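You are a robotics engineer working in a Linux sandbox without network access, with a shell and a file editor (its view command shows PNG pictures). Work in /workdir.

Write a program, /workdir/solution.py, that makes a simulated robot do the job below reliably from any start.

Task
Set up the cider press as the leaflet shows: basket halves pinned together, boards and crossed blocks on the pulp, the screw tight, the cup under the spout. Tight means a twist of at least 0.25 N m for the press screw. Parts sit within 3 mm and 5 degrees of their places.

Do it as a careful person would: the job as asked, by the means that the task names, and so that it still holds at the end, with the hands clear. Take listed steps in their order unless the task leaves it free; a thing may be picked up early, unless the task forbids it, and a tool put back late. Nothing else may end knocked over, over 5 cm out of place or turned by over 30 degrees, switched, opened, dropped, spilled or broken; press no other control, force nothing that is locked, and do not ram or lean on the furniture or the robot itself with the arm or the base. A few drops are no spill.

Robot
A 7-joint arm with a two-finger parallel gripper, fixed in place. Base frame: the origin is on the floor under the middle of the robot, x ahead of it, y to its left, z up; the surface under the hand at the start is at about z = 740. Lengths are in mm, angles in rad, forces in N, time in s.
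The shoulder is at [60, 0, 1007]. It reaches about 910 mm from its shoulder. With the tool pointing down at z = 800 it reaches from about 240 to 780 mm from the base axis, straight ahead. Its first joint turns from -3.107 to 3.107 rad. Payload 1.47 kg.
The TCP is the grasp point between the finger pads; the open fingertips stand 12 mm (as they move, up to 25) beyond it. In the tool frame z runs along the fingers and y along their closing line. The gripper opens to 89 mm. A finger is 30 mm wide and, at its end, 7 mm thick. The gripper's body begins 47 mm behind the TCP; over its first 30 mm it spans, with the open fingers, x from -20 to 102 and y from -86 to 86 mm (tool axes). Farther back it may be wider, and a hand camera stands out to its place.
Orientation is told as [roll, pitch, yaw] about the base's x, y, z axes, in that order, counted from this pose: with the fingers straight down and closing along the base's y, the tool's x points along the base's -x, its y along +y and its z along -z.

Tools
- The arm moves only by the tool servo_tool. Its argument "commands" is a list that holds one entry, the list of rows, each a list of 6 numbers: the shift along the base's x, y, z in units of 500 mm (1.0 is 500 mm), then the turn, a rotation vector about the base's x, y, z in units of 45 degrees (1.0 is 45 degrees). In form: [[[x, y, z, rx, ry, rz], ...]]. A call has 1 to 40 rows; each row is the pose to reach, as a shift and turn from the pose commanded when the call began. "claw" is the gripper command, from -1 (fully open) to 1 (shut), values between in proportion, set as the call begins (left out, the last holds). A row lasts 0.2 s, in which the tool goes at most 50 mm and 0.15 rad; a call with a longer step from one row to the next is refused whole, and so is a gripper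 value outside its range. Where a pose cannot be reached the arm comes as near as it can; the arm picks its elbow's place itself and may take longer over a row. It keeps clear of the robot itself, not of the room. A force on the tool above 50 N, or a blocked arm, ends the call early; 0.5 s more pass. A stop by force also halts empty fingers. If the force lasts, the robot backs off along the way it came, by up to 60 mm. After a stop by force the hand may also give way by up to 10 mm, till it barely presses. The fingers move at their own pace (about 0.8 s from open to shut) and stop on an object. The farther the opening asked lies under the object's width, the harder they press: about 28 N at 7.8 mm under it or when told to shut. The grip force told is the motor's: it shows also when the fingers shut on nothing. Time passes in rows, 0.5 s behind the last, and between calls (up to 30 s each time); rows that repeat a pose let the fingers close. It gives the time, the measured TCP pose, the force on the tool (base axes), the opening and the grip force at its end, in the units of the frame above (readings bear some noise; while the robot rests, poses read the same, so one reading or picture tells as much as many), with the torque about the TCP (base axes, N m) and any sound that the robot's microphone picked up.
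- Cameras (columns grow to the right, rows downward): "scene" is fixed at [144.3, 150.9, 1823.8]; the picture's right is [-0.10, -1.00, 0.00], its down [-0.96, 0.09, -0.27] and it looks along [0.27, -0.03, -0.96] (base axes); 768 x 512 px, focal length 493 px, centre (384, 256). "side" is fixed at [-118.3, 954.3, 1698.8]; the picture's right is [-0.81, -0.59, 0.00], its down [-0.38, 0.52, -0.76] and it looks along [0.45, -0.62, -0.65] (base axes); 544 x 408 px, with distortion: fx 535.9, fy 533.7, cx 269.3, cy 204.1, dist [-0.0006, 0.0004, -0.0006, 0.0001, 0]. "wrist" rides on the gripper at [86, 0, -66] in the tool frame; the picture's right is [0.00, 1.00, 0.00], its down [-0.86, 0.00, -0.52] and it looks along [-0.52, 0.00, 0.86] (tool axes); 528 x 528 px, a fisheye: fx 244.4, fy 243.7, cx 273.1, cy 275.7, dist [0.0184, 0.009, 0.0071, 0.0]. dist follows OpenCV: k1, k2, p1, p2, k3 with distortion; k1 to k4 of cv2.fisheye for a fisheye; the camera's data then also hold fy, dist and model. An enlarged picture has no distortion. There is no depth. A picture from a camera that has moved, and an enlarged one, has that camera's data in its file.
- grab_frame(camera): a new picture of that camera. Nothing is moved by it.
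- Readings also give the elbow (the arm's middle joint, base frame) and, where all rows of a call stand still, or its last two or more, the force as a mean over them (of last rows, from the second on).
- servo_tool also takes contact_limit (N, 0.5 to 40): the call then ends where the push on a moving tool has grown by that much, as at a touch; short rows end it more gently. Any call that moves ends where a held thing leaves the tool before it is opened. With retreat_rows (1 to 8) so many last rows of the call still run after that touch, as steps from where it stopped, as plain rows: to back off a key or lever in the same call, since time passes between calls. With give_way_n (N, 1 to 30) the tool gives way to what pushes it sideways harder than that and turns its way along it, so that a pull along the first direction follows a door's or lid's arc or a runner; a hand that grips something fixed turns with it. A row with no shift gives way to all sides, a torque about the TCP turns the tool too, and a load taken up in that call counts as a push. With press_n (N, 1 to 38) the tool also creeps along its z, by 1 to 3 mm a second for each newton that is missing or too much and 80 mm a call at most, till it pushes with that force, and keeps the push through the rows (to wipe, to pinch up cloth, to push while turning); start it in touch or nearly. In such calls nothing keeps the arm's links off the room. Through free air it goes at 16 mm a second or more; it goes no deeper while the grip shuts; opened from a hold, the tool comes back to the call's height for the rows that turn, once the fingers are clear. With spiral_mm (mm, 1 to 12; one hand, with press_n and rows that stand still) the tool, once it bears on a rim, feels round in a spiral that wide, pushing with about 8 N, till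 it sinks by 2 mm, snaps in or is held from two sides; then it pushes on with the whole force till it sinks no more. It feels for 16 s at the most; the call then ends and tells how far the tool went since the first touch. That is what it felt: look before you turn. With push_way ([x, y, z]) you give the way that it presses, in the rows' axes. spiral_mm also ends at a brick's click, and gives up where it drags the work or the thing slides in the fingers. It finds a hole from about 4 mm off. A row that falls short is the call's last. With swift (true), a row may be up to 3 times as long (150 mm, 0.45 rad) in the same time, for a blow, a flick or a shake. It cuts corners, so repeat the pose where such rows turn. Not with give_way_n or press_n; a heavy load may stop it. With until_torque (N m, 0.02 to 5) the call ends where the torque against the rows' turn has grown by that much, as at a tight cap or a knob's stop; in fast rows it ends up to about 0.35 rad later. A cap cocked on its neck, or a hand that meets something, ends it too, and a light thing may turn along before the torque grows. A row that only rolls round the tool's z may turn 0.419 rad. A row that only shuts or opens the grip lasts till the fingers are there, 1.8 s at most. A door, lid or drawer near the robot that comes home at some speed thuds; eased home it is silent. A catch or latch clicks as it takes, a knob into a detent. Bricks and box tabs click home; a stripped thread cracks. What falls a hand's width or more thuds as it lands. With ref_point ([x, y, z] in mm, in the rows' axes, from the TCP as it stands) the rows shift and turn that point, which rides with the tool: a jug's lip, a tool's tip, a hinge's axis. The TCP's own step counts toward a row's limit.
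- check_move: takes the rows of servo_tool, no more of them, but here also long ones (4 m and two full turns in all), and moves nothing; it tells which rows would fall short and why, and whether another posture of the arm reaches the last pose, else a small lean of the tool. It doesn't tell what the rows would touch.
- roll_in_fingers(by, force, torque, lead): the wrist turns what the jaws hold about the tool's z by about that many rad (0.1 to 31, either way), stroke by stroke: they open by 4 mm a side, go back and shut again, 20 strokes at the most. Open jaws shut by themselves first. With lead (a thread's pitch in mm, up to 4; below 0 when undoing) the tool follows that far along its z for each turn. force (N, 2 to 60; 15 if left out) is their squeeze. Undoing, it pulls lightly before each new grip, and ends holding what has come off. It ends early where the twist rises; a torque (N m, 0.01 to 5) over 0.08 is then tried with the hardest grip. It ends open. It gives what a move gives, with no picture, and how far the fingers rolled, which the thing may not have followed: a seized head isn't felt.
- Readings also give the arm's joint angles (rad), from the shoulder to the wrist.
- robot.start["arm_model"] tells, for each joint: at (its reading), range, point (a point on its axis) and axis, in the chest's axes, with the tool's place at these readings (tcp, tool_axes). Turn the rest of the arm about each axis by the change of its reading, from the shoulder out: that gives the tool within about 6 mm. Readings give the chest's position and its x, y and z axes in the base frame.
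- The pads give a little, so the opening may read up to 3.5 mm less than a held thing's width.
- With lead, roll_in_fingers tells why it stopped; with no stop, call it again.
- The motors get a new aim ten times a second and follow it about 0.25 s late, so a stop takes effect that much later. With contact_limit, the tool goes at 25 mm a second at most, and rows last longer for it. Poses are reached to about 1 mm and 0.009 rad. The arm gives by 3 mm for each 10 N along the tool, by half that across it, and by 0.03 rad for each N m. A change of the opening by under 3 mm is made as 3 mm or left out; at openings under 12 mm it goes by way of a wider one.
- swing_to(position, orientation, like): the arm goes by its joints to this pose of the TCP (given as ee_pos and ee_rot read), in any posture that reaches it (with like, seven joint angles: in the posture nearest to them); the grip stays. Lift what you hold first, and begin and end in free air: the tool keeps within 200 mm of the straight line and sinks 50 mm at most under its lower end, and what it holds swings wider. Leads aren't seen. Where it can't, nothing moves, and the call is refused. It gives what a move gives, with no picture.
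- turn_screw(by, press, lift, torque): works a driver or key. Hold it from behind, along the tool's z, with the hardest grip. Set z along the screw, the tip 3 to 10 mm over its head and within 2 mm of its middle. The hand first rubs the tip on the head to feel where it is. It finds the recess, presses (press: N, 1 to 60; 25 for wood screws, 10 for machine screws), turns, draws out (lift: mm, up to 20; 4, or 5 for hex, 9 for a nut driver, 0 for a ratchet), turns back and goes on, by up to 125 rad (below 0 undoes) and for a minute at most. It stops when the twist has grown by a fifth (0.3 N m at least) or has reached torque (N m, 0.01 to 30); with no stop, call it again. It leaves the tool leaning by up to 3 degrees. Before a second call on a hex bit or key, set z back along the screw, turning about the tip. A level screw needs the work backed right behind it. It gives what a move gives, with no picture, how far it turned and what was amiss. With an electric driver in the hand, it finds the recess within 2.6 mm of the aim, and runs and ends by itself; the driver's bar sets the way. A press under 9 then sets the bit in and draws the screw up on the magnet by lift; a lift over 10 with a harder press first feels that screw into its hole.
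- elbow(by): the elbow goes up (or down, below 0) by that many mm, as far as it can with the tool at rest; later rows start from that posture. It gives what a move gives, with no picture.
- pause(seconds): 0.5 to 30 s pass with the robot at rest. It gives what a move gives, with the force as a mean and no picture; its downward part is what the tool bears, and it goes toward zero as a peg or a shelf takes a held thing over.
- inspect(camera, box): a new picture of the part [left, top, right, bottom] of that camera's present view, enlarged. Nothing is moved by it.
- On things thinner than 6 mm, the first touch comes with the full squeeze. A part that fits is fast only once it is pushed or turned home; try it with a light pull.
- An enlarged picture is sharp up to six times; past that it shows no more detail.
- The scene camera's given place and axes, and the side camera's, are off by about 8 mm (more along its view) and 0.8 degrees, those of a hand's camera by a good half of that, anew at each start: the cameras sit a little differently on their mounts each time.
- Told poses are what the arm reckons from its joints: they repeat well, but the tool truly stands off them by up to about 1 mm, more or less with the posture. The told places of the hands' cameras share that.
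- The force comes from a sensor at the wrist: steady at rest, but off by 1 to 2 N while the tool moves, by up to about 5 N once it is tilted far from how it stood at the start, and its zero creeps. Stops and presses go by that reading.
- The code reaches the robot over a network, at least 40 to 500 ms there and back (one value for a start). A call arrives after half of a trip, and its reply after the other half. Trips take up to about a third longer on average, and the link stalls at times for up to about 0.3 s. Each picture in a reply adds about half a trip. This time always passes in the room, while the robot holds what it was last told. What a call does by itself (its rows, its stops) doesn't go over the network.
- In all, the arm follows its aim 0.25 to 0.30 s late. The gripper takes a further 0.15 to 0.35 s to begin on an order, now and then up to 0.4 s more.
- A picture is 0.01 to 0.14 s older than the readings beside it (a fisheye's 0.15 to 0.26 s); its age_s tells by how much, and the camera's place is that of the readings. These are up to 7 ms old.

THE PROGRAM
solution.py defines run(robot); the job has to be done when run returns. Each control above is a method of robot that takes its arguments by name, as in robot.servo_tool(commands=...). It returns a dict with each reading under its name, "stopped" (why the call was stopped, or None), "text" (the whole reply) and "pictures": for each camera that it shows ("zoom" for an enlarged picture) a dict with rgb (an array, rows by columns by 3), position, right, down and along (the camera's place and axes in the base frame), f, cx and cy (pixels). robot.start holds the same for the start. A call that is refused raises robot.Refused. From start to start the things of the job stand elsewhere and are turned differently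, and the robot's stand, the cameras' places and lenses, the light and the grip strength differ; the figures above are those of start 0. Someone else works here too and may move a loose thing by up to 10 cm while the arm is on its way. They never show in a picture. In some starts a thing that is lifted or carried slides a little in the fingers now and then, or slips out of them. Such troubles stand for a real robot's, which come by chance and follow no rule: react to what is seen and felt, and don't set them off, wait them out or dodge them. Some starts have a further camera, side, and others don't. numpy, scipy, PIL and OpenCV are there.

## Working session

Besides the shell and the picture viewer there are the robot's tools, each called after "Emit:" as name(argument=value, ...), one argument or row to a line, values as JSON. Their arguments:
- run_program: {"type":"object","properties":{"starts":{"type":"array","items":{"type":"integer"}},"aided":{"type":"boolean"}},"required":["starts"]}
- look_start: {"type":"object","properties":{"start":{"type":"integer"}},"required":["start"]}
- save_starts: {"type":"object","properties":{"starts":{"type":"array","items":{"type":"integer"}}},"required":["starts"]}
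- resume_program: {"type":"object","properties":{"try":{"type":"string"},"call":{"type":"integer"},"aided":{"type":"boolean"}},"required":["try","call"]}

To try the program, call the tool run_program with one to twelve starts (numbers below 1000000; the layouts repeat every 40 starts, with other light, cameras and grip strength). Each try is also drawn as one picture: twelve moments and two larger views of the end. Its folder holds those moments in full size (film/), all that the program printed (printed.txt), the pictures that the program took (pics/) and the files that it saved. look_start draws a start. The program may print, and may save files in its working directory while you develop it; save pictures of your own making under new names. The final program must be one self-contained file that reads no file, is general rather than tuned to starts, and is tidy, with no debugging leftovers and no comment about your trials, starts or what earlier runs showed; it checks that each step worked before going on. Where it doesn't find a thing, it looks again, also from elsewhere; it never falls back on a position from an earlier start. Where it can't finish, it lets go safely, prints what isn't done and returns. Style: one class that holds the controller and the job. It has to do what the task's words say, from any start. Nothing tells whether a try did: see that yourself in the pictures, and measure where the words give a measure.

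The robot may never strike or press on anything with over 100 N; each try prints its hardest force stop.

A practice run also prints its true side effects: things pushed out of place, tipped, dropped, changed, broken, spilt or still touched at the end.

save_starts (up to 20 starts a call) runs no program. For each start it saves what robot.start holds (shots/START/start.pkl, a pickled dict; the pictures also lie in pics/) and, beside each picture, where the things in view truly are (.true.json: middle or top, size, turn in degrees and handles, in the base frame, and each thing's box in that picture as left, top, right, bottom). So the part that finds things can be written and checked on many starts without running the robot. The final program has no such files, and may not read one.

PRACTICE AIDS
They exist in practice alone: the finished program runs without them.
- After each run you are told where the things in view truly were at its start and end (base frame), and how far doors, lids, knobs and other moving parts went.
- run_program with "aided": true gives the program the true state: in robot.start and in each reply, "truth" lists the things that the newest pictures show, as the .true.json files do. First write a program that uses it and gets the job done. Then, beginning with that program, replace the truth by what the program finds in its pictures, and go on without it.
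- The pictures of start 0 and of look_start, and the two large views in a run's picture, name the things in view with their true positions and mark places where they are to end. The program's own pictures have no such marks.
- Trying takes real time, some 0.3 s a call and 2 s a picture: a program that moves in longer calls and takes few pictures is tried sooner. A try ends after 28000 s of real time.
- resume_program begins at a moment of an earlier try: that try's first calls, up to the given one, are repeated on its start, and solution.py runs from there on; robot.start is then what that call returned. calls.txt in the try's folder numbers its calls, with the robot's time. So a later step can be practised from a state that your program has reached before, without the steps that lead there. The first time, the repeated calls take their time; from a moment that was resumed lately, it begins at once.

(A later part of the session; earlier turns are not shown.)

```bash
cd /workdir; sed -n 330,720p src/5_job.py
```

```text
        starts = sightings(form, view, middle + 170 * ahead, 260, (yaw - 0.4, yaw + 0.4), 5)
        leaflet = self.best_fit(form, [p for p in starts if (p[:3, 3] - middle) @ ahead > 60], [view], reach=8)
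        if leaflet.quality > 0.3:
            self.furniture += [obstacle(form, leaflet.pose @ shift(y=y)) for y in (0, 440)]
        dbg("bench", bench.quality, untwist(bench.pose), "leaflet", leaflet.quality, untwist(inv(bench.pose) @ leaflet.pose))  #D

    def vacant(self, kind, pose):
        """Whether a thing can stand there without running into another."""
        others = self.solids(pose, [t for t in self.things if t.kind == "rack" and kind in ("pin", "screw")])
        points = apply(pose, 0.9 * points_of(SHAPES[kind]) + 0.1 * MIDDLES[kind])
        return not others or np.mean(depth_outside(points, others) < -1) < 0.08

    def candidates(self, kind, view, middle):
        """Poses about the middle where a thing of that kind may be."""
        racks = [t.pose @ spin for t in self.things if t.kind == "rack" for spin in spins(2)]
        placed = [self.stand.pose @ spot.pose for spot in self.spots(kind) if spot.tries and not spot.thing]
        if kind == "pin":
            return placed + [rack @ shift(x, 0, 40) for rack in racks for x in (-65, -10)]
        rest = LYING_SCREW if kind == "screw" else np.eye(4)
        yaws = (0, 2 * pi if kind == "screw" else 0.01 if kind in ROUND else 2 * pi / SYMMETRY[kind])
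        poses = sightings(moved(rest, SHAPES[kind]), view, middle, 330, yaws, 3, 6 + PARTS[kind])
        poses = [pose @ rest for pose in poses if self.vacant(kind, pose @ rest)]
        return placed + poses + [rack @ shift(60) for rack in racks if kind == "screw"]

    def refit(self, kind, pose, views, reach=6.0, without=(), rise=0.02):
        """Fits a thing that rests on something, whose height is known to within the rise."""
        tip = 5e-5 if pose[2, 2] > 0.999 else 0.05 * rise
        play, frame = [30, 30, rise, tip, tip, 5e-5 if kind in ROUND and abs(pose[2, 2]) > 0.99 else 0.5], None
        if kind == "screw" and abs(pose[2, 2]) < 0.6:
            play = [20, 0.5, 20, 0.3, 0.01, 0.2]
            frame = pose @ shift(z=110) @ turn((np.arctan2(*pose[2, 1::-1]) - pi / 2) * Z)
        turns = {"screw": (0, -pi / 9, pi / 9), "pin": (0, -0.06, 0.06) if upright(pose) else [0]}.get(kind, [0])
        return self.best_fit(SHAPES[kind], [pose @ turn(angle * Z) for angle in turns], views,
                             others=self.solids(pose, without), play=np.array(play), reach=reach, frame=frame)

    def missing(self):
        return [kind for kind, count in PARTS.items() if sum(t.kind == kind for t in self.things) < count]

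    def in_sight(self, thing, view):
        """Whether most of a thing shows in the part of the view that can be enlarged."""
        points = extent(thing)
        pixels = project(view, points)
        shown = ((pixels > TILE_EDGES[0]) & (pixels < TILE_EDGES[-1])).all(axis=1)
        shown &= ~hidden(points + Z, view.pose[:3, 3], view.hand + self.solids(thing.pose, [thing]))
        return shown.mean() > 0.6

    def check_loose(self, view, middle, radius):
        """Forgets the loose things about the middle that are not where they were. Tells whether all are."""
        loose = [t for t in self.loose() if norm((t.pose[:3, 3] - middle)[:2]) < radius and self.in_sight(t, view)]
        gone = []
        for thing in loose:
            found = self.refit(thing.kind, thing.pose, [view], 5, [thing])
            if found.quality < 0.6 or displacement(thing, found.pose) > 3:
                found = self.refit(thing.kind, thing.pose, self.close_ups(view, thing), 8, [thing], 1)
                dbg("   doubt", thing.kind, round(found.edges, 2), round(found.colour, 2), found.count, six(inv(thing.pose) @ found.pose), err(thing))  #D
                if found.edges < 0.38 or found.quality < 0.48 and displacement(thing, found.pose) > 3:
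                    gone.append(thing)
                else:
                    thing.pose = shift(z=(thing.pose - found.pose)[2, 3] * upright(thing.pose)) @ found.pose
        self.forget(gone)
        return not gone

    def forget(self, things):
        self.things = [t for t in self.things if not among(t, things)]
        for thing in things:
            self.last_seen = thing.pose[:3, 3]
        for spot in self.spots():
            if among(spot.thing, things):
                spot.thing = None

    def spots(self, kind=None):
        return [spot for name, spots in self.steps for spot in spots if kind in (None, name)]

    def placed(self):
        return [spot.thing for spot in self.spots() if spot.thing]

    def loose(self, kind=None):
        """The things that are neither at a place on the press nor in the hand."""
        return [t for t in self.things if kind in (None, t.kind) and not among(t, [self.held, *self.placed()])]

    def spot_missing(self, view, point):
        """Looks in the view just taken for the missing things; each has to pass in the enlarged tiles."""
        for kind in self.missing():
            rough = [self.refit(kind, pose, [view], 7) for pose in self.candidates(kind, view, point)]
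            for guess in sorted(rough, key=lambda guess: -guess.quality * (0.4 + 0.6 * guess.alone)):
                thing = Record(kind=kind, pose=guess.pose, eye=view.pose[:3, 3])
                if kind not in self.missing() or guess.quality < 0.25 or not self.in_sight(thing, view):
                    continue
                found = self.refit(kind, guess.pose, self.close_ups(view, thing), 5)
                thing.pose, thing.quality = found.pose, found.edges if kind == "pin" else found.quality
                cand(thing, guess, found)  #D
                if self.vacant(kind, found.pose):
                    self.accept(thing, 0.62)

    def accept(self, thing, least):
        """Takes note of a thing that was seen, or keeps it as a hunch. What was seen through it was not real."""
        if thing.quality > least:
            solids = obstacle(SHAPES[thing.kind], thing.pose).solids
            self.things = [t for t in self.things if t.eye is None or hidden(extent(t), t.eye, solids).mean() < 0.5]
            self.things.append(thing)
        elif thing.quality > 0.45:
            self.hunches.append(thing)

    def follow_hunches(self):
        """Takes the best of the doubtful sightings for what is still missing after a search."""
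        hunches, self.hunches = self.hunches, []
        for thing in sorted(hunches, key=lambda thing: -thing.quality):
            if thing.kind in self.missing() and self.vacant(thing.kind, thing.pose):
                dbg("   hunch", thing.kind, thing.quality, err(thing))  #D
                self.things.append(thing)
        for thing in self.things:
            thing.eye = None
        dbg("missing", self.missing())  #D

    def search(self, point, yaw):
        """Looks down at that part of the bench for things that have gone and for missing ones that stand upright."""
        self.travel(self.vantage(point, yaw, 0, 450))
        view = self.picture()
        self.check_loose(view, point, 330)
        self.spot_missing(view, point)
        return view

    def lookouts(self):
        """Points on the bench to look down at, each with the turn of the hand to do it in."""
        middle, left = self.stand.pose[:3, 3], np.cross(Z, self.ahead)
        return [(middle + x * self.ahead + y * left, yaw) for x, y, yaw in (
            (-70, 200, -pi / 2), (-70, -200, pi / 2), (-200, 0, pi / 2), (-150, 330, -pi / 2), (-150, -330, pi / 2),
            (80, 250, pi), (80, -250, pi), (-100, 150, pi / 2), (-100, -150, -pi / 2))]

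    def remember(self, name, view):
        """Keeps a view, to tell later what has changed."""
        self.earlier[name] = Record(tool=view.told @ inv(CAMERA_MOUNT), edges=edge_map(view),
                                    poses=[thing.pose for thing in self.things])

    def identify(self, kind, views, point):
        """The best fit for a thing of that kind that lies in any way on something at the point."""
        form, others, starts = SHAPES[kind], self.solids(shift(*point)), []
        bare = shape(form.edges, form.solids, form.shafts, form.skin[form.skin[:, 3] != NOT_WOOD], form.corners)
        for up in directions(kind):
            rest = shift(z=point[2] - BENCH_Z) @ resting(kind, up)
            starts += [pose @ rest for pose in sightings(moved(rest, bare), views[0], point, 45, cell=3, count=2)]
        fits = [fit(form, pose, views, others, ANYHOW, 9) for pose in starts]
        for count, reach in ((12, 9), (6, 6), (6, 3), (0, 0)):
            fits.sort(key=lambda found: (0.25 - found.quality) * np.sqrt(found.count))
            starts = [found.pose for found in fits[:count]]
            starts += [pose @ change for pose in starts[:2] for change in LOOKALIKES.get(kind, [])]
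            fits += [fit(form, pose, views, others, ANYHOW, reach) for pose in starts]
        return next((found for found in fits if found.count > 60 * len(views) and self.vacant(kind, found.pose)), None)

    def examine(self, points):
        """Looks from several sides for missing things that may lie anyhow, on something at one of the points."""
        middle, views = max(points, key=lambda point: point[2]) + 15 * Z, []
        around = np.vstack([point + list(product((-85, 85), (-85, 85), (0, 40))) for point in points])
        for yaw, slant in ((pi / 2, 0), (1.0, 0.6), (-1.0, 0.6), (pi, 0.6), (2.1, 0.5), (-2.1, 0.5)):
            tool = self.vantage(middle, yaw, slant, 320)
            blocked = hidden(middle[None], (tool @ CAMERA_MOUNT)[:3, 3], self.solids(shift(*middle)))[0]
            if not views or len(views) < 4 and not blocked:
                self.travel(tool)
                views.append(self.look_at(around))
        for kind, point in product(self.missing(), points):
            if kind in self.missing() and (found := self.identify(kind, views, point)):
                dbg("   identify", kind, len(views), np.rint(point - BENCH_Z * Z), found.quality, *([found.count, six(found.pose), err(Record(kind=kind, pose=found.pose))] if found.quality else []))  #D
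                self.accept(Record(kind=kind, pose=settled(kind, found.pose), quality=found.quality, eye=None), 0.55)

    def perches(self, ground, eye):
        """The points on the line from a point of the bench to the eye at which a thing could lie."""
        line = [ground + (eye - ground) * (BENCH_Z + z - ground[2]) / (eye - ground)[2] for z in (6, 30, 88, 165, 192, 215)]
        solids = self.solids(shift(*ground))
        return [point for point in line if point is line[0] or solids and depth_outside(point[None], solids)[0] < 25]

    def seek_change(self, earlier, seen):
        """Goes back to where an earlier view was taken, and examines what is new there and not among the seen points."""
        self.travel(earlier.tool)
        view = self.picture()
        self.check_loose(view, view.pose[:3, 3], 330)
        self.spot_missing(view, np.r_[view.pose[:2, 3], BENCH_Z])
        shifted = [t for t in self.things if min(displacement(t, pose) for pose in [np.eye(4), *earlier.poses]) > 2]
        for ground in novelties(view, earlier.edges, [extent(thing) for thing in shifted])[:4]:
            if self.missing() and all(norm(ground - point) > 40 for point in seen) and norm(ground - self.base) < 930:
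                seen.append(ground)
                self.examine(self.perches(ground, view.pose[:3, 3]))

    def find_missing(self, near):
        """Looks for the missing things: near that point, where something has changed, and over the whole bench."""
        if near is not None and self.missing():
            ground = np.r_[near[:2], BENCH_Z]
            self.search(ground, np.copysign(pi / 2, (self.stand.pose[:3, 3] - near) @ np.cross(Z, self.ahead)))
            if self.missing():
                self.examine(self.perches(ground, ground + Z))
        seen = []
        for earlier in self.earlier.values():
            if self.missing():
                self.seek_change(earlier, seen)
        for lookout in self.lookouts():
            if self.missing():
                self.search(*lookout)
        self.follow_hunches()

    def survey(self):
        """Finds the stand, the camera's true place, the furniture and all parts."""
        if not self.find_stand([view_of(p) for name, p in self.robot.start["pictures"].items() if name != "side"]):
            for bearing in (0.0, 0.8, -0.5, 1.4):
                self.travel(self.vantage(apply(turn(bearing * Z), [500, 0, BENCH_Z]), pi / 2, 0, 480))
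                if self.find_stand([self.picture()]):
                    break
            else:
                raise Setback("the press stand was not found")
        for _ in range(3):
            self.travel(self.vantage(self.stand.pose[:3, 3], pi / 2, 0, 470))
            wide = self.picture()
            self.find_stand([wide])
            self.find_furniture(wide)
            close = [self.look(self.stand)]
            for yaw, slant, distance in ((1.0, 0.6, 300), (pi, 0.6, 300), (-1.0, 0.6, 300), (-pi / 2, 0, 330)):
                self.travel(self.vantage(apply(self.stand.pose, [0, 0, 100]), yaw, slant, distance))
                close.append(self.look(self.stand))
            if self.calibrate(close):
                break
        wide.pose = wide.told @ self.correction
        self.find_furniture(wide)
        self.remember("press", wide)
        for number, lookout in enumerate(self.lookouts()):
            if number < 2 or self.missing():
                self.remember(number, self.search(*lookout))
        self.follow_hunches()
        self.mark_work_area()
        self.plan_ahead()

    def mark_work_area(self):
        """The part of the bench that the press's things span, and the border beyond which other things lie."""
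        points = np.vstack([apply(t.pose, SHAPES[t.kind].edges[::5, :3]) for t in [self.stand, *self.things]
                            if t.kind != "screw"])
        self.work_area = solid(points[:, :2], 0, 2000).solids[0]
        left = np.cross(Z, self.ahead)
        self.border = np.r_[left, -10 - (points @ left).max()]

    def fit_stand(self, view):
        found = fit(SHAPES["stand"], self.stand.pose, [view], self.solids(self.stand.pose, [self.stand]), reach=5)
        dbg("   press", round(found.quality, 2), found.count, six(inv(self.stand.pose) @ found.pose))  #D
        return found

    def check_stand(self, view):
        """Where the view shows the stand, which has to be where it was thought to be."""
        found = self.fit_stand(view)
        if found.count > 120 and (found.quality < 0.4 or displacement(self.stand, found.pose) > 5):
            raise Setback("the press is not where it was")
        return found.pose

    def follow_stand(self, wide):
        """Finds the stand again where it has been pushed, and moves what is on it along."""
        found = self.fit_stand(wide)
        if found.quality < 0.4 or displacement(self.stand, found.pose) > 4 or not self.placed():
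            starts = sightings(SHAPES["stand"], wide, self.stand.pose[:3, 3], 150, cell=4, count=2)
            found = self.best_fit(SHAPES["stand"], [self.stand.pose, *starts], [wide], reach=8)
            found = fit(SHAPES["stand"], found.pose, [self.look(Record(kind="stand", pose=found.pose))])
            if found.quality > 0.35 and displacement(self.stand, found.pose) > 3 * bool(self.placed()):
                change = found.pose @ inv(self.stand.pose)
                for thing in [self.stand, *self.placed()]:
                    thing.pose = change @ thing.pose

    def review(self):
        """Looks down on the press, and measures against the stand where each part on it lies."""
        self.set_opening(88)
        self.travel(self.vantage(self.stand.pose[:3, 3] - 20 * self.ahead, pi, 0, 450))
        wide = self.picture()
        self.follow_stand(wide)
        view = self.look(self.stand, *self.placed())
        view.pose = self.stand.pose @ inv(self.check_stand(view)) @ view.pose
        for step, (kind, spots) in enumerate(self.steps):
            for thing in [spot.thing for spot in spots if spot.thing]:
                found = self.refit(kind, thing.pose, [view], 4, [thing])
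                if step >= self.begun() or found.quality < .5 or displacement(thing, found.pose) > 1.5: dbg("   review", kind, round(found.quality, 2), found.count, six(inv(thing.pose) @ found.pose), err(Record(kind=kind, pose=found.pose)))  #D
                if found.quality > 0.45 and found.count > 40:
                    thing.pose = found.pose
                elif found.count > 40 and step >= self.begun() and kind != "screw":
                    self.forget([thing])
                    raise Setback(f"the {kind} is not in its place")
        if not self.missing():
            self.remember("press", wide)

    def track(self, thing, view, reach=6.0, rise=0.02):
        """Fits a resting thing anew. Tells how far it lies from where it was thought to be."""
        found = self.refit(thing.kind, thing.pose, [view], reach, [thing], rise)
        dbg("   track", thing.kind, round(found.edges, 2), round(found.colour, 2), found.count, six(inv(thing.pose) @ found.pose))  #D
        if found.quality < 0.4:
            self.forget([thing])
            raise Setback(f"the {thing.kind} is not where it was")
        change, thing.pose = displacement(thing, found.pose), found.pose
        return change

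    def track_held(self):
        """Follows the held thing where it has slid down between the pads or swung about their middle."""
        thing = self.held
        view = self.look(thing)
        thing.pose, closing = self.tool @ thing.in_hand, self.tool[:3, 1]
        across = unit(np.cross(closing, Z))
        frame = pose_of(np.c_[across, closing, np.cross(across, closing)], apply(self.tool, [0, 0, fingertip(self.gap) - 7]))
        play = IN_FINGERS * {"basket half": [1, 1, 1, 3, 1, 2], "pin": [1, 1, 1, 1, 3, 1]}.get(thing.kind, 1)
        found = fit(SHAPES[thing.kind], thing.pose, [view], (), play, 6, frame)
        dbg("   held", round(found.edges, 2), round(found.colour, 2), found.count, six(inv(self.tool) @ found.pose @ inv(thing.in_hand)), self.gap, hand_err(self, found.pose))  #D
        if found.quality > 0.35 and displacement(thing, found.pose) > 1:
            thing.pose, thing.in_hand = found.pose, inv(self.tool) @ found.pose

    # ------------------------------------------------------------ taking and placing

    def grip_costs(self, grips, paths, gaps, obstacles, limit):
        """What each grip costs on its path of tool poses: inf out of reach or without room.

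        Room is checked in the order of the cost so far, and only up to the limit's number of good grips.
        """
        joints, strain = self.inverse(np.reshape(paths, (-1, 4, 4)))
        joints, strain = joints.reshape(len(paths), -1, 7), strain.reshape(len(paths), -1).max(axis=1) + grips
        body = np.array(paths) @ HAND_BODY.T
        beyond, height = self.border @ body, body[..., 2, :] - BENCH_Z
        strain += 4 * ((beyond > 0) & (height < np.minimum(25 + 0.7 * beyond, 80))).any(axis=(1, 2))
        costs = np.full(len(paths), np.inf)
        for k in np.argsort(strain)[:np.isfinite(strain).sum()]:
            room = self.room(joints[k], gaps[k], obstacles).min(axis=0)
            if room.min() > 0.3:
                costs[k] = strain[k] + np.sum(2 * ramp(room, 3.5, 0) + 0.3 * ramp(room, 25, 5))
                if np.isfinite(costs).sum() >= limit:
                    break
        return costs

    def way_out(self, thing):
        """The offsets by which a thing is lifted."""
        local = apply(inv(self.stand.pose), thing.pose[:3, 3])
        if thing.kind == "cup" and upright(thing.pose) and norm(local - [135, 0, 16]) < 25:
            return min(self.ways_in("cup"), key=lambda ways: ways[0] @ self.ahead)[::-1]
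        return np.array([Z * (60 if upright(thing.pose) and thing.kind in ("pin", "screw") else 35)])

    def ways_in(self, kind, spot=None):
        """The ways by which a thing can come to the spot, each as offsets from it."""
        ways = np.array([WAY_IN[kind]] + CUP_FROM_THE_SIDE * (kind == "cup"))
        ways = ways @ (self.stand.pose @ spot.pose if kind == "board" else self.stand.pose)[:3, :3].T
        for half in self.spots("basket half"):
            if kind == "board" and half.thing and half.pose[0, 0] * spot.pose[0, 0] > 0:
                ways[:, :-1, :2] += (half.thing.pose - self.stand.pose)[:2, 3]  # past the rim, where that stands
        return ways

    def take_costs(self, thing, grips, obstacles, limit=np.inf):
        """What each grip costs for taking the thing; one that has failed before costs more."""
        tools = [thing.pose @ grip.tool for grip in grips]
        paths = [[tool, tool @ shift(z=-35), tool @ shift(z=-70), shift(*self.way_out(thing)[-1]) @ tool]
                 for tool in tools]
        costs = [grip.cost + flat_view(tool)
                 + sum(kind == thing.kind and norm(failed - grip.tool) < 3 for kind, failed in self.failed_grips)
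                 for grip, tool in zip(grips, tools)]
        return self.grip_costs(costs, paths, [g.opening for g in grips], obstacles, limit)

    def best_put(self, thing, grips, costs, targets, ways, spot=None):
        """Of the grips at these costs and the target poses, the best pair for setting the thing down."""
        targets = np.array(targets)
        tools = targets @ np.array([grip.tool for grip in grips])[:, None]
        costs = costs[:, None] + 3 * np.arccos(np.clip(targets[:, 2, 2], -1, 1)) * (thing.kind != "screw")
        costs[(tools[..., 2, :3] @ HAND_OUTLINE.T).min(axis=2) + tools[..., 2, 3] < BENCH_Z] = np.inf
        costs += flat_view(tools) * toppled(thing)
        if thing.kind == "basket half":  # let go while tipped, it has to swing upright between the fingers
            costs += 15 * np.abs(tools[..., 2, 1]) * ((targets[:, 2, 2] > 0.8) & (targets[:, 2, 2] < 0.999))
        if spot and thing.kind == "pin":  # from over the basket the camera does not see the eyes
            costs += 4 * (norm((tools @ CAMERA_MOUNT - self.stand.pose)[..., :2, 3], axis=-1) < 60)
        pairs = np.transpose(np.unravel_index(np.argsort(costs, axis=None), costs.shape))
        pairs = pairs[:np.isfinite(costs).sum()]
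        if not len(pairs):
            return Record(cost=np.inf)
        hands = [[grips[k].opening, *np.rint(50 * tools[k, n].ravel())] for k, n in pairs]
        pairs = pairs[np.sort(np.unique(hands, axis=0, return_index=True)[1])[:2400]]
        paths = [[shift(*way) @ tools[k, n] for way in [0 * Z, 45 * Z, *ways[:2]]] for k, n in pairs]
        if spot and thing.kind == "pin":
            for path, (k, n) in zip(paths, pairs):
                path += [targets[n] @ shift(z=z) @ turn(-prong_side(grips[k]) * PIN_LEAN * X) @ grips[k].tool
                         for z in (25, 40)]
        totals = self.grip_costs(costs[tuple(pairs.T)], paths, [grips[k].opening - 3 for k, _ in pairs],
                                 self.obstacles(thing), 25)
        k, n = pairs[np.argmin(totals)]
        return Record(cost=totals.min(), thing=thing, grip=grips[k], target=targets[n], ways=ways, spot=spot)

    def plans(self, thing, spots, obstacles=None):
        """For each spot on the press, the best way to bring the thing there in one grip."""
        grips = grips_of(thing)
        costs = self.take_costs(thing, grips, obstacles or self.obstacles())
        plans = []
        for spot in spots:
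            targets = [self.stand.pose @ spot.pose @ spin for spin in spins(SYMMETRY[thing.kind])]
            options = (self.best_put(thing, grips, costs, targets, ways, spot) for ways in self.ways_in(thing.kind, spot))
            plans.append(next((plan for plan in options if np.isfinite(plan.cost)), Record(cost=np.inf)))
        return plans

    def place_for(self, thing, spot):
        """The pose at the spot that is the nearest for the thing."""
        target = self.stand.pose @ spot.pose
```

```bash
cd /workdir; sed -n 720,1126p src/5_job.py
```

```text
        target = self.stand.pose @ spot.pose
        if thing.kind in ROUND + ("screw",):
            return target @ turn(untwist(inv(target) @ thing.pose)[5] * Z)
        return min((target @ spin for spin in spins(SYMMETRY[thing.kind])), key=lambda pose: displacement(thing, pose))

    def sits_at(self, thing, spot):
        """Whether the thing is at the spot, or only needs a nudge."""
        pose = self.place_for(thing, spot)
        return (displacement(thing, pose) < (5.5 if thing.kind == "pin" else 12) and apart(thing.pose, pose)[1] < 0.2
                and thing.pose[2, 2] > 0.997)

    def is_off(self, spot):
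        """Whether the thing at the spot lies so far from its very place that it should be set right."""
        thing, pose = spot.thing, self.place_for(spot.thing, spot)
        if thing.kind == "pin":
            return norm((thing.pose - pose)[:3, 3]) > TOLERANCE or apart(thing.pose, pose)[1] > radians(3.2)
        return displacement(thing, pose) > TOLERANCE

    def nudge(self, spot):
        """A plan that lifts the thing at the spot a little and sets it right."""
        thing, grips = spot.thing, grips_of(spot.thing)
        costs = self.take_costs(thing, grips, self.obstacles())
        return self.best_put(thing, grips, costs, [self.place_for(thing, spot)], np.array([4 * Z]), spot)

    def built_up(self, kind):
        """The obstacles that the press will be when a thing of that kind has its turn."""
        last = max(k for k, step in enumerate(self.steps) if step[0] == kind)
        return [obstacle(SHAPES[name], self.stand.pose @ spot.pose) for name, spots in self.steps[:last] for spot in spots]

    def stopover(self, thing):
        """A plan that sets the thing down on a free part of the bench, from where one grip gets it to a spot."""
        grips, others, rests = grips_of(thing), self.obstacles(thing), ways_to_rest(thing)
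        costs = self.take_costs(thing, grips, self.obstacles())
        if np.isinf(costs.min()) and not toppled(thing):
            grips = grips_of(thing, anyhow=True)
            costs = self.take_costs(thing, grips, self.obstacles())
        points = apply(rests[0], SHAPES[thing.kind].edges[:, :3])
        middle = (points.min(axis=0) + points.max(axis=0)) / 2 * [1, 1, 0]
        later = others + self.built_up(thing.kind) + ([obstacle(SHAPES["stand"], self.nearer.pose)] if self.nearer else [])
        spots = [spot for spot in self.spots(thing.kind) if not spot.thing][-2:]
        grid = np.array([[x, y, BENCH_Z + 10] for x in range(-300, 800, 20) for y in range(-600, 900, 20)])
        grid = grid[depth_outside(grid, [self.work_area]) < -20]
        space = depth_outside(grid, [s for body in later[1:] for s in body.solids]) - norm((points - middle)[:, :2], axis=1).max()
        merit = np.minimum(space, 60) - 0.2 * np.abs(norm((grid - self.base)[:, :2], axis=1) - 450)
        merit += 0.3 * np.minimum(norm(grid - self.stand.pose[:3, 3], axis=1), 300)
        merit[space < 6] = -np.inf
        for _ in range(4):
            if np.isinf(merit.max()) or np.isinf(costs.min()):
                break
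            centre = grid[np.argmax(merit)]
            merit[norm(grid - centre, axis=1) < 70] = -np.inf
            options = []
            for spin in spins(8 if SYMMETRY[thing.kind] < 3 or thing.kind == "screw" or toppled(thing) else 1):
                site = shift(*centre[:2], BENCH_Z) @ spin @ shift(*-middle)
                there = Record(kind=thing.kind, pose=site @ rests[0])
                plan = self.best_put(thing, grips, costs, [site @ rest for rest in rests], [40 * Z, 12 * Z])
                if np.isfinite(plan.cost):
                    onward = self.plans(there, spots, later + [obstacle(SHAPES[thing.kind], there.pose)])
                    plan.onward = min(option.cost for option in onward)
                    plan.cost += plan.onward
                    options.append(plan)
            best = min(options, key=lambda plan: plan.cost, default=Record(cost=np.inf))
            if np.isfinite(best.cost):
                return best
        return Record(cost=np.inf)

    def choose(self, kind, spots):
        """The next move toward filling the spots: of the best assignment, the harder half first.

        What has fallen on the press is cleared away first, and what has toppled is stood up; a pin needs no standing up.
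        """
        loose = self.loose(kind)
        if len(loose) < len(spots):
            raise Setback(f"a {kind} was not found")
        loose = [t for t in loose if norm((t.pose - self.stand.pose)[:2, 3]) < 105] or loose
        for thing in loose:
            if toppled(thing) and kind != "pin" and np.isfinite((plan := self.stopover(thing)).cost):
                return plan
        table = [self.plans(thing, spots) for thing in loose]
        options = [[table[row][column] for column, row in enumerate(rows)]
                   for rows in permutations(range(len(loose)), len(spots))] or [[plan] for row in table for plan in row]
        best = min(options, key=lambda plans: sum(min(plan.cost, 20) for plan in plans))
        direct = [plan for plan in best if np.isfinite(plan.cost)]
        if direct:
            plan = max(direct, key=lambda plan: plan.cost)
            detour = self.stopover(plan.thing) if kind == "basket half" and plan.grip.cost > 2.5 else Record(cost=np.inf)
            return detour if np.isfinite(detour.cost) and detour.onward < plan.cost - 1.5 else plan
        neighbours = [t for t in self.loose() if not among(t, loose) and t.kind != "rack" and
                      any(clearance(t, thing) < 45 for thing in loose)]
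        for thing in loose + sorted(neighbours, key=lambda t: min(clearance(t, thing) for thing in loose)):
            if not (thing.kind == "pin" and upright(thing.pose)) and np.isfinite((plan := self.stopover(thing)).cost):
                return plan
        self.forget(loose)
        raise Setback(f"no grip was found for the {kind}")

    def walled_in(self, thing):
        """Whether the press, once built up, will leave no good grip on the thing."""
        obstacles = self.furniture + [obstacle(SHAPES[t.kind], t.pose) for t in (self.stand, thing)]
        return self.take_costs(thing, grips_of(thing), obstacles + self.built_up(thing.kind), 10).min() > 6

    def plan_ahead(self):
        """Decides whether the stand has to come nearer, and which parts have to be moved before the work begins."""
        inward = (self.base - self.stand.pose[:3, 3]) * [1, 1, 0]
        self.in_the_way = [t for t in self.things if t.kind in dict(self.steps[2:]) and self.walled_in(t)]
        if norm(inward) > UPRIGHT_REACH:
            self.nearer = Record(kind="stand", pose=shift(*46 * unit(inward)) @ self.stand.pose)
            self.in_the_way += [t for t in self.things if t.kind not in ("rack", "pin") and clearance(t, self.nearer) < 14]

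    def draw_stand_in(self):
        """Draws the stand a little nearer by the rim of its tray, so that an upright hand can reach the screw."""
        way, self.nearer = shift(*(self.nearer.pose - self.stand.pose)[:3, 3]), None
        toward = np.arctan2(*(way[:3, 3] @ self.stand.pose[:3, :3])[1::-1])
        grips = [self.stand.pose @ turn(a * Z) @ shift(100.3, 0, 91) @ turn(0.3 * Y) @ grip.tool
                 for a in toward + radians([0, -20, 20, -35, 35]) for grip in pinches(0 * Z, pi / 2, 4, -3, [0], plays=[10])]
        costs = self.grip_costs(np.arange(len(grips)) / 4, [[shift(z=40) @ grip, grip] for grip in grips],
                                [16] * len(grips), self.obstacles(), len(grips))
        dbg("   pull", costs)  #D
        if np.isinf(costs.min()):
            return
        grip = grips[np.argmin(costs)]
        self.set_opening(16)
        self.travel(shift(z=40) @ grip)
        self.check_stand(self.picture())
        if self.line(grip, 8, contact_limit=6):
            self.set_opening(-1)
            self.line(way @ grip, 4, contact_limit=40)
            dbg("   drawn", self.force, self.gap)  #D
            self.stand.pose = shift(*(self.tool - grip)[:2, 3]) @ self.stand.pose
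            self.set_opening(16)
        self.line(shift(z=40) @ self.tool, 10)
        self.review()

    def take(self, plan):
        thing, grip = plan.thing, plan.grip
        nudging = plan.nudging = plan.spot and plan.spot.thing is thing
        self.set_opening(grip.opening)
        above, was = thing.pose @ grip.tool @ shift(z=-70), thing.pose
        if not nudging:
            self.travel(self.within_reach(shift(z=max(0, BENCH_Z + 165 - above[2, 3])) @ above))
            if not self.check_loose(self.picture(), was[:3, 3], 220) or displacement(thing, was) > 8:
                raise Setback(f"something has been moved near the {thing.kind}")
        self.travel(thing.pose @ grip.tool @ shift(z=-70))
        for back in (35, 0):
            if self.track(thing, self.look(thing), 5) > 8:
                raise Setback(f"the {thing.kind} has been moved")
            if not self.line(thing.pose @ grip.tool @ shift(z=-back), 8, contact_limit=6):
                raise Setback(f"the fingers met something on their way to the {thing.kind}")
        if nudging:
            self.track(thing, self.look(thing), 3)
            plan.target = thing.pose @ inv(was) @ plan.target
        self.set_opening(-1)
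        if abs(self.gap - grip.width + 1.5) > 4.5:
            raise Setback(f"the fingers missed the {thing.kind}")
        self.track(thing, self.look(thing), 6, 1.0 if toppled(thing) else 0.02)
        ways = plan.ways if nudging else self.way_out(thing)
        thing.way_back = Record(thing=thing, grip=grip, target=thing.pose, ways=ways[::-1], spot=None)
        self.held, thing.grip_gap, thing.in_hand = thing, self.gap, inv(self.tool) @ thing.pose
        dbg("   bias", self.gap, err(thing), hand_err(self, thing.pose, True))  #D
        if nudging:
            plan.spot.thing = None
        if not self.carry([shift(*way) @ thing.pose for way in ways], 10, 15):
            raise Setback(f"the {thing.kind} did not come up")

    def carry(self, poses, step, limit):
        """Takes the held thing through these poses, as far as it gets without a touch."""
        tools = [self.tool, *[pose @ inv(self.held.in_hand) for pose in poses]]
        return self.follow(paced(tools, step) + tools[-1:], contact_limit=limit)

    def lower(self, plan, attempt):
        """Brings the held thing in along its way and down onto its place."""
        aside = (self.stand.pose @ plan.spot.pose)[:3, :3] @ SEARCH[attempt] if plan.spot else 0
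        poses = [shift(*way + aside) @ plan.target for way in [*plan.ways, -0.8 * Z]]
        second = min(1, len(plan.ways) - 1)
        self.carry(poses[second:second + 1], 8, 5)
        self.track_held()
        self.carry(poses[second:], 2, 3.5)

    def tip_in(self, plan, attempt):
        """Tips a basket half, so that its middle comes down well inside the lugs and its ends pass over the ribs.

        Then it is drawn out against the lugs, which centre it, and set upright.
        """
        def tipped(outward, height, lean):
            return plan.target @ shift(72 + outward, 0, height) @ turn(lean * Y) @ shift(-72)

        aside = shift(*1.5 * SEARCH[attempt])
        self.carry([shift(z=8) @ plan.thing.pose, tipped(0, 15, HALF_LEAN)], 5, 6)
        if self.carry([pose @ aside for pose in (tipped(-3, 12, HALF_LEAN), tipped(-3, 1, HALF_LEAN))], 2, 6) \
                or (plan.thing.pose - tipped(0, 4, HALF_LEAN))[2, 3] < 0:
            self.carry([tipped(3, 1, HALF_LEAN) @ aside], 2, 5)
            self.carry([tipped(2.5, 1, 0) @ aside, tipped(0, 1, 0) @ aside, tipped(0, -0.8, 0) @ aside], 2, 5)
        dbg("   tipped", six(inv(plan.target) @ plan.thing.pose))  #D

    def insert_pin(self, plan, attempt):
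        """Leans the pin, so that the prong under the camera goes in first and draws its eye to the right distance.

        Once it is down, the pin is moved to its very place within the play of the eyes.
        """
        target, near, pin = plan.target, prong_side(plan.grip), plan.thing
        lifted = shift(z=max(0, 38 + (target - pin.pose)[2, 3])) @ pin.pose
        self.carry([lifted, target @ shift(*-26 * unit((plan.grip.tool @ CAMERA_MOUNT)[:2, 3]), 42)], 8, 5)
        self.track_held()
        view = self.look_at(apply(target, list(product((-22, 22), (-34, 34), (-31, 22)))))
        eyes = []
        for half in (spot.thing for spot in self.spots("basket half")):
            eye = min(EYES, key=lambda eye: norm(apply(half.pose, eye) - target[:3, 3]))
            found = fit(SHAPES[half.kind], half.pose, [view], self.solids(half.pose, [half]), AT_JOINT, 3,
                        shift(*apply(half.pose, eye)))
            dbg("   half", round(found.edges, 2), round(found.colour, 2), found.count, apply(found.pose, eye) - apply(half.pose, eye))  #D
            eyes.append(apply(inv(target) @ (found.pose if found.quality > 0.4 else half.pose), eye))
        back, front = sorted(eyes, key=lambda eye: eye[1])
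        plan.target = target @ shift(*(back + front)[:2] / 2) @ turn(np.arctan2(*(front - back)[:2] * [-1, 1]) * Z)
        half_span = norm(front - back) / 2
        dbg("   eyes", back, front)  #D
        target = plan.target @ shift(*SEARCH[attempt] * 0.8)

        def prong(side, height, lean):
            return target @ shift(0, side * half_span, height) @ turn(-near * lean * X) @ shift(0, -side * 12, 24)

        if self.carry([prong(near, 12, PIN_LEAN), prong(near, 6, PIN_LEAN)], 8, 4) and \
                self.carry([prong(near, -2, PIN_LEAN), prong(-near, 24 * np.sin(PIN_LEAN) - 2, PIN_LEAN),
                            prong(-near, -2, 0), prong(-near, -5, 0)], 1.5, 4):
            self.carry([prong(-near, -25.5, 0) @ shift(y=near * np.clip(half_span - 12, -0.5, 0.5))], 3, 6)
        if (pin.pose - target)[2, 3] < 2:
            plan.target = self.place_for(pin, plan.spot)
            self.carry([shift(z=(pin.pose - plan.target)[2, 3] + 0.8) @ plan.target], 1, 6)

    def put(self, plan):
        """Sets the held thing down at its target, and lets go once it is down."""
        thing, start = plan.thing, shift(*plan.ways[0]) @ plan.target
        if displacement(thing, start) > 20:
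            self.travel(start @ inv(thing.in_hand))
            self.track_held()
            if plan.spot:
                self.check_stand(self.picture())
        inserting = thing.kind if plan.spot and not plan.nudging else None
        for attempt in range(len(SEARCH) if plan.spot else 2):
            if inserting == "pin":
                self.insert_pin(plan, attempt)
            elif inserting == "basket half" and attempt:
                self.tip_in(plan, attempt)
            else:
                self.lower(plan, attempt)
            self.track_held()
            short = (thing.pose - plan.target)[2, 3]
            dbg("   short", round(short, 1), self.force, err(thing))  #D
            if short < (4.5 if thing.kind == "screw" else 3) and displacement(thing, plan.target) < 12:
                break
        else:
            raise Setback(f"the {thing.kind} did not go down into its place")
        self.release(plan.grip.opening - 3)
        thing.pose = pose_of(plan.target[:3, :3], [*thing.pose[:2, 3], plan.target[2, 3]])
        if plan.spot:
            plan.spot.thing = thing
            plan.spot.tries += 1
        self.line(shift(z=45) @ self.tool if plan.spot else self.tool @ shift(z=-60), 10)

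    def release(self, opening):
        self.held = None
        self.set_opening(opening)

    def carry_out(self, plan):
        dbg("grip", plan.thing.kind, six(plan.grip.tool @ TOOL_DOWN), plan.grip.opening, plan.cost, "to", six(plan.spot.pose if plan.spot else plan.target), "NUDGE %.1f" % displacement(plan.thing, plan.target) if len(plan.ways) == 1 and plan.thing.kind != "pin" else "")  #D
        self.moves += 1
        if self.moves > 60:
            raise Setback("the parts have been moved too often")
        self.failed_grips.append((plan.thing.kind, plan.grip.tool))
        self.take(plan)
        self.put(plan)
        self.failed_grips.pop()
        if plan.spot:
            self.review()
        else:
            self.track(plan.thing, self.look(plan.thing))

    def tip_height(self, screw):
        """Measures how high the tip of the screw stands on the press."""
        self.track_turned(screw, self.look(screw))
        return (screw.pose - self.stand.pose)[2, 3]

    def track_turned(self, screw, view):
        """Fits the screw on the axis of the press, whatever its height and its turn."""
        starts = [self.stand.pose @ shift(z=z) @ turn(k * pi / 12 * Z) for z in (149, 155, 162) for k in range(4)]
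        found = self.best_fit(SHAPES["screw"], starts, [view], others=self.solids(screw.pose, [screw]),
                              play=np.array([0.5, 0.5, 5, 5e-5, 5e-5, 0.3]), reach=3)
        dbg("   screw", found.quality, six(inv(self.stand.pose) @ found.pose), err(Record(kind="screw", pose=found.pose)))  #D
        if found.quality < 0.45:
            raise Setback("the screw does not stand in the nut")
        screw.pose = found.pose

    def tighten(self, screw):
        """Turns the screw down by its knob until it is tight."""
        axis = self.stand.pose[:3, 3]
        grip = shift(*axis + (106 + fingertip(54)) * Z) @ turn((self.bearing(axis) + pi) * Z) @ TOOL_DOWN
        above = self.within_reach(shift(z=195) @ grip)
        self.set_opening(74)
        self.travel(above)
        if not self.line(shift(z=self.tip_height(screw)) @ grip, 8, contact_limit=5):
            raise Setback("the fingers met something on their way to the knob")
        for _ in range(4):
            reply = self.note(self.robot.roll_in_fingers(by=31, force=20, torque=0.5, lead=3))
            dbg("   roll", reply["stopped"], reply["fingers rolled"], reply["ee_pos"])  #D
            self.opening = self.gap
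            if reply["stopped"]:
                break
        self.set_opening(74)
        self.line(pose_of(grip[:3, :3], self.tool[:3, 3]), contact_limit=10)
        self.line(above, 10)
        self.tight = "torque" in str(reply["stopped"]) and self.tip_height(screw) < TIGHT_TIP + 4
        if not self.tight:
            raise Setback("the screw did not come tight")
        self.review()

    def let_go(self):
        """Lowers the held thing until it touches, and opens the hand."""
        thing = self.held
        self.carry([shift(z=BENCH_Z - 2 - extent(thing)[:, 2].min()) @ thing.pose], 5, 4)
        self.release(self.gap + 10)
        self.forget([thing])

    def back_off(self):
        """Frees the hand after a setback: puts what it holds back where it was taken, and draws back."""
        if self.held:
            try:
                self.carry([shift(z=20) @ self.held.pose], 8, 10)
                self.put(self.held.way_back)
                return
            except Setback:
                if self.held:
                    self.let_go()
        self.set_opening(min(88, max(self.opening, self.gap + 8 * (self.opening < 0))))
        self.line(self.tool @ shift(z=-35), 8, contact_limit=10)

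    def begun(self):
        """The number of the last step that has been begun."""
        return max([k for k, (_, spots) in enumerate(self.steps) if any(spot.thing for spot in spots)], default=0)

    def next_step(self):
        """Does the next thing that the leaflet asks for. Tells whether there was any."""
        checkpoint(self)  #D
        while self.in_the_way:
            thing = self.in_the_way.pop()
            if among(thing, self.things) and np.isfinite((plan := self.stopover(thing)).cost):
                self.carry_out(plan)
        if self.nearer:
            self.draw_stand_in()
        for step, (kind, spots) in enumerate(self.steps):
            if step >= self.begun() and not (kind == "screw" and spots[0].thing):
                things = self.loose(kind) + [spot.thing for spot in spots if spot.thing]
                for spot in spots:
                    spot.thing = next((thing for thing in things if self.sits_at(thing, spot)), None)
            for spot in spots:
                if (spot.thing and step >= self.begun() and kind != "screw" and spot.tries < 4 and self.is_off(spot)
                        and np.isfinite((plan := self.nudge(spot)).cost)):
                    self.carry_out(plan)
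                    return True
            if free := [spot for spot in spots if not spot.thing]:
                self.carry_out(self.choose(kind, free))
                return True
            if kind == "screw" and not self.tight:
                self.tighten(spots[0].thing)
                return True
        return False

    def recover(self, again):
        """Gets the hand free and finds out anew where everything is; after another setback, in another order."""
        self.back_off()
        if self.work_area is not None:
            self.set_opening(88)
            self.find_missing(None if again else self.last_seen)
            self.review()

    def undone(self):
        """What the leaflet still asks for."""
        names = [kind for kind, spots in self.steps for spot in spots if not spot.thing]
        return names + ["tightening the screw"] * (not self.tight)

    def run(self):
        setbacks, trouble = Counter(), None
        while setbacks[len(self.undone())] < 6:
            try:
                if trouble:
                    self.recover(setbacks[len(self.undone())] % 2 == 0)
                if self.work_area is None:
                    self.survey()
                while self.next_step():
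                    pass
                print("The cider press is set up.")
                return
            except (Setback, self.robot.Refused) as setback:
                dbg("SETBACK", setback)  #D
                trouble = setback
                setbacks[len(self.undone())] += 2 if "not found" in str(trouble) else 1
        self.give_up(trouble)

    def give_up(self, trouble):
        for step in (self.back_off, lambda: self.travel(self.vantage(self.open_air, pi, 0, 480))):
            try:
                step()
            except (Setback, self.robot.Refused):
                pass
        print(f"Stopped, because {trouble}. Not done: {', '.join(self.undone())}.")


def run(robot):
    debug_run(robot); return  #D
    CiderPress(robot).run()
```

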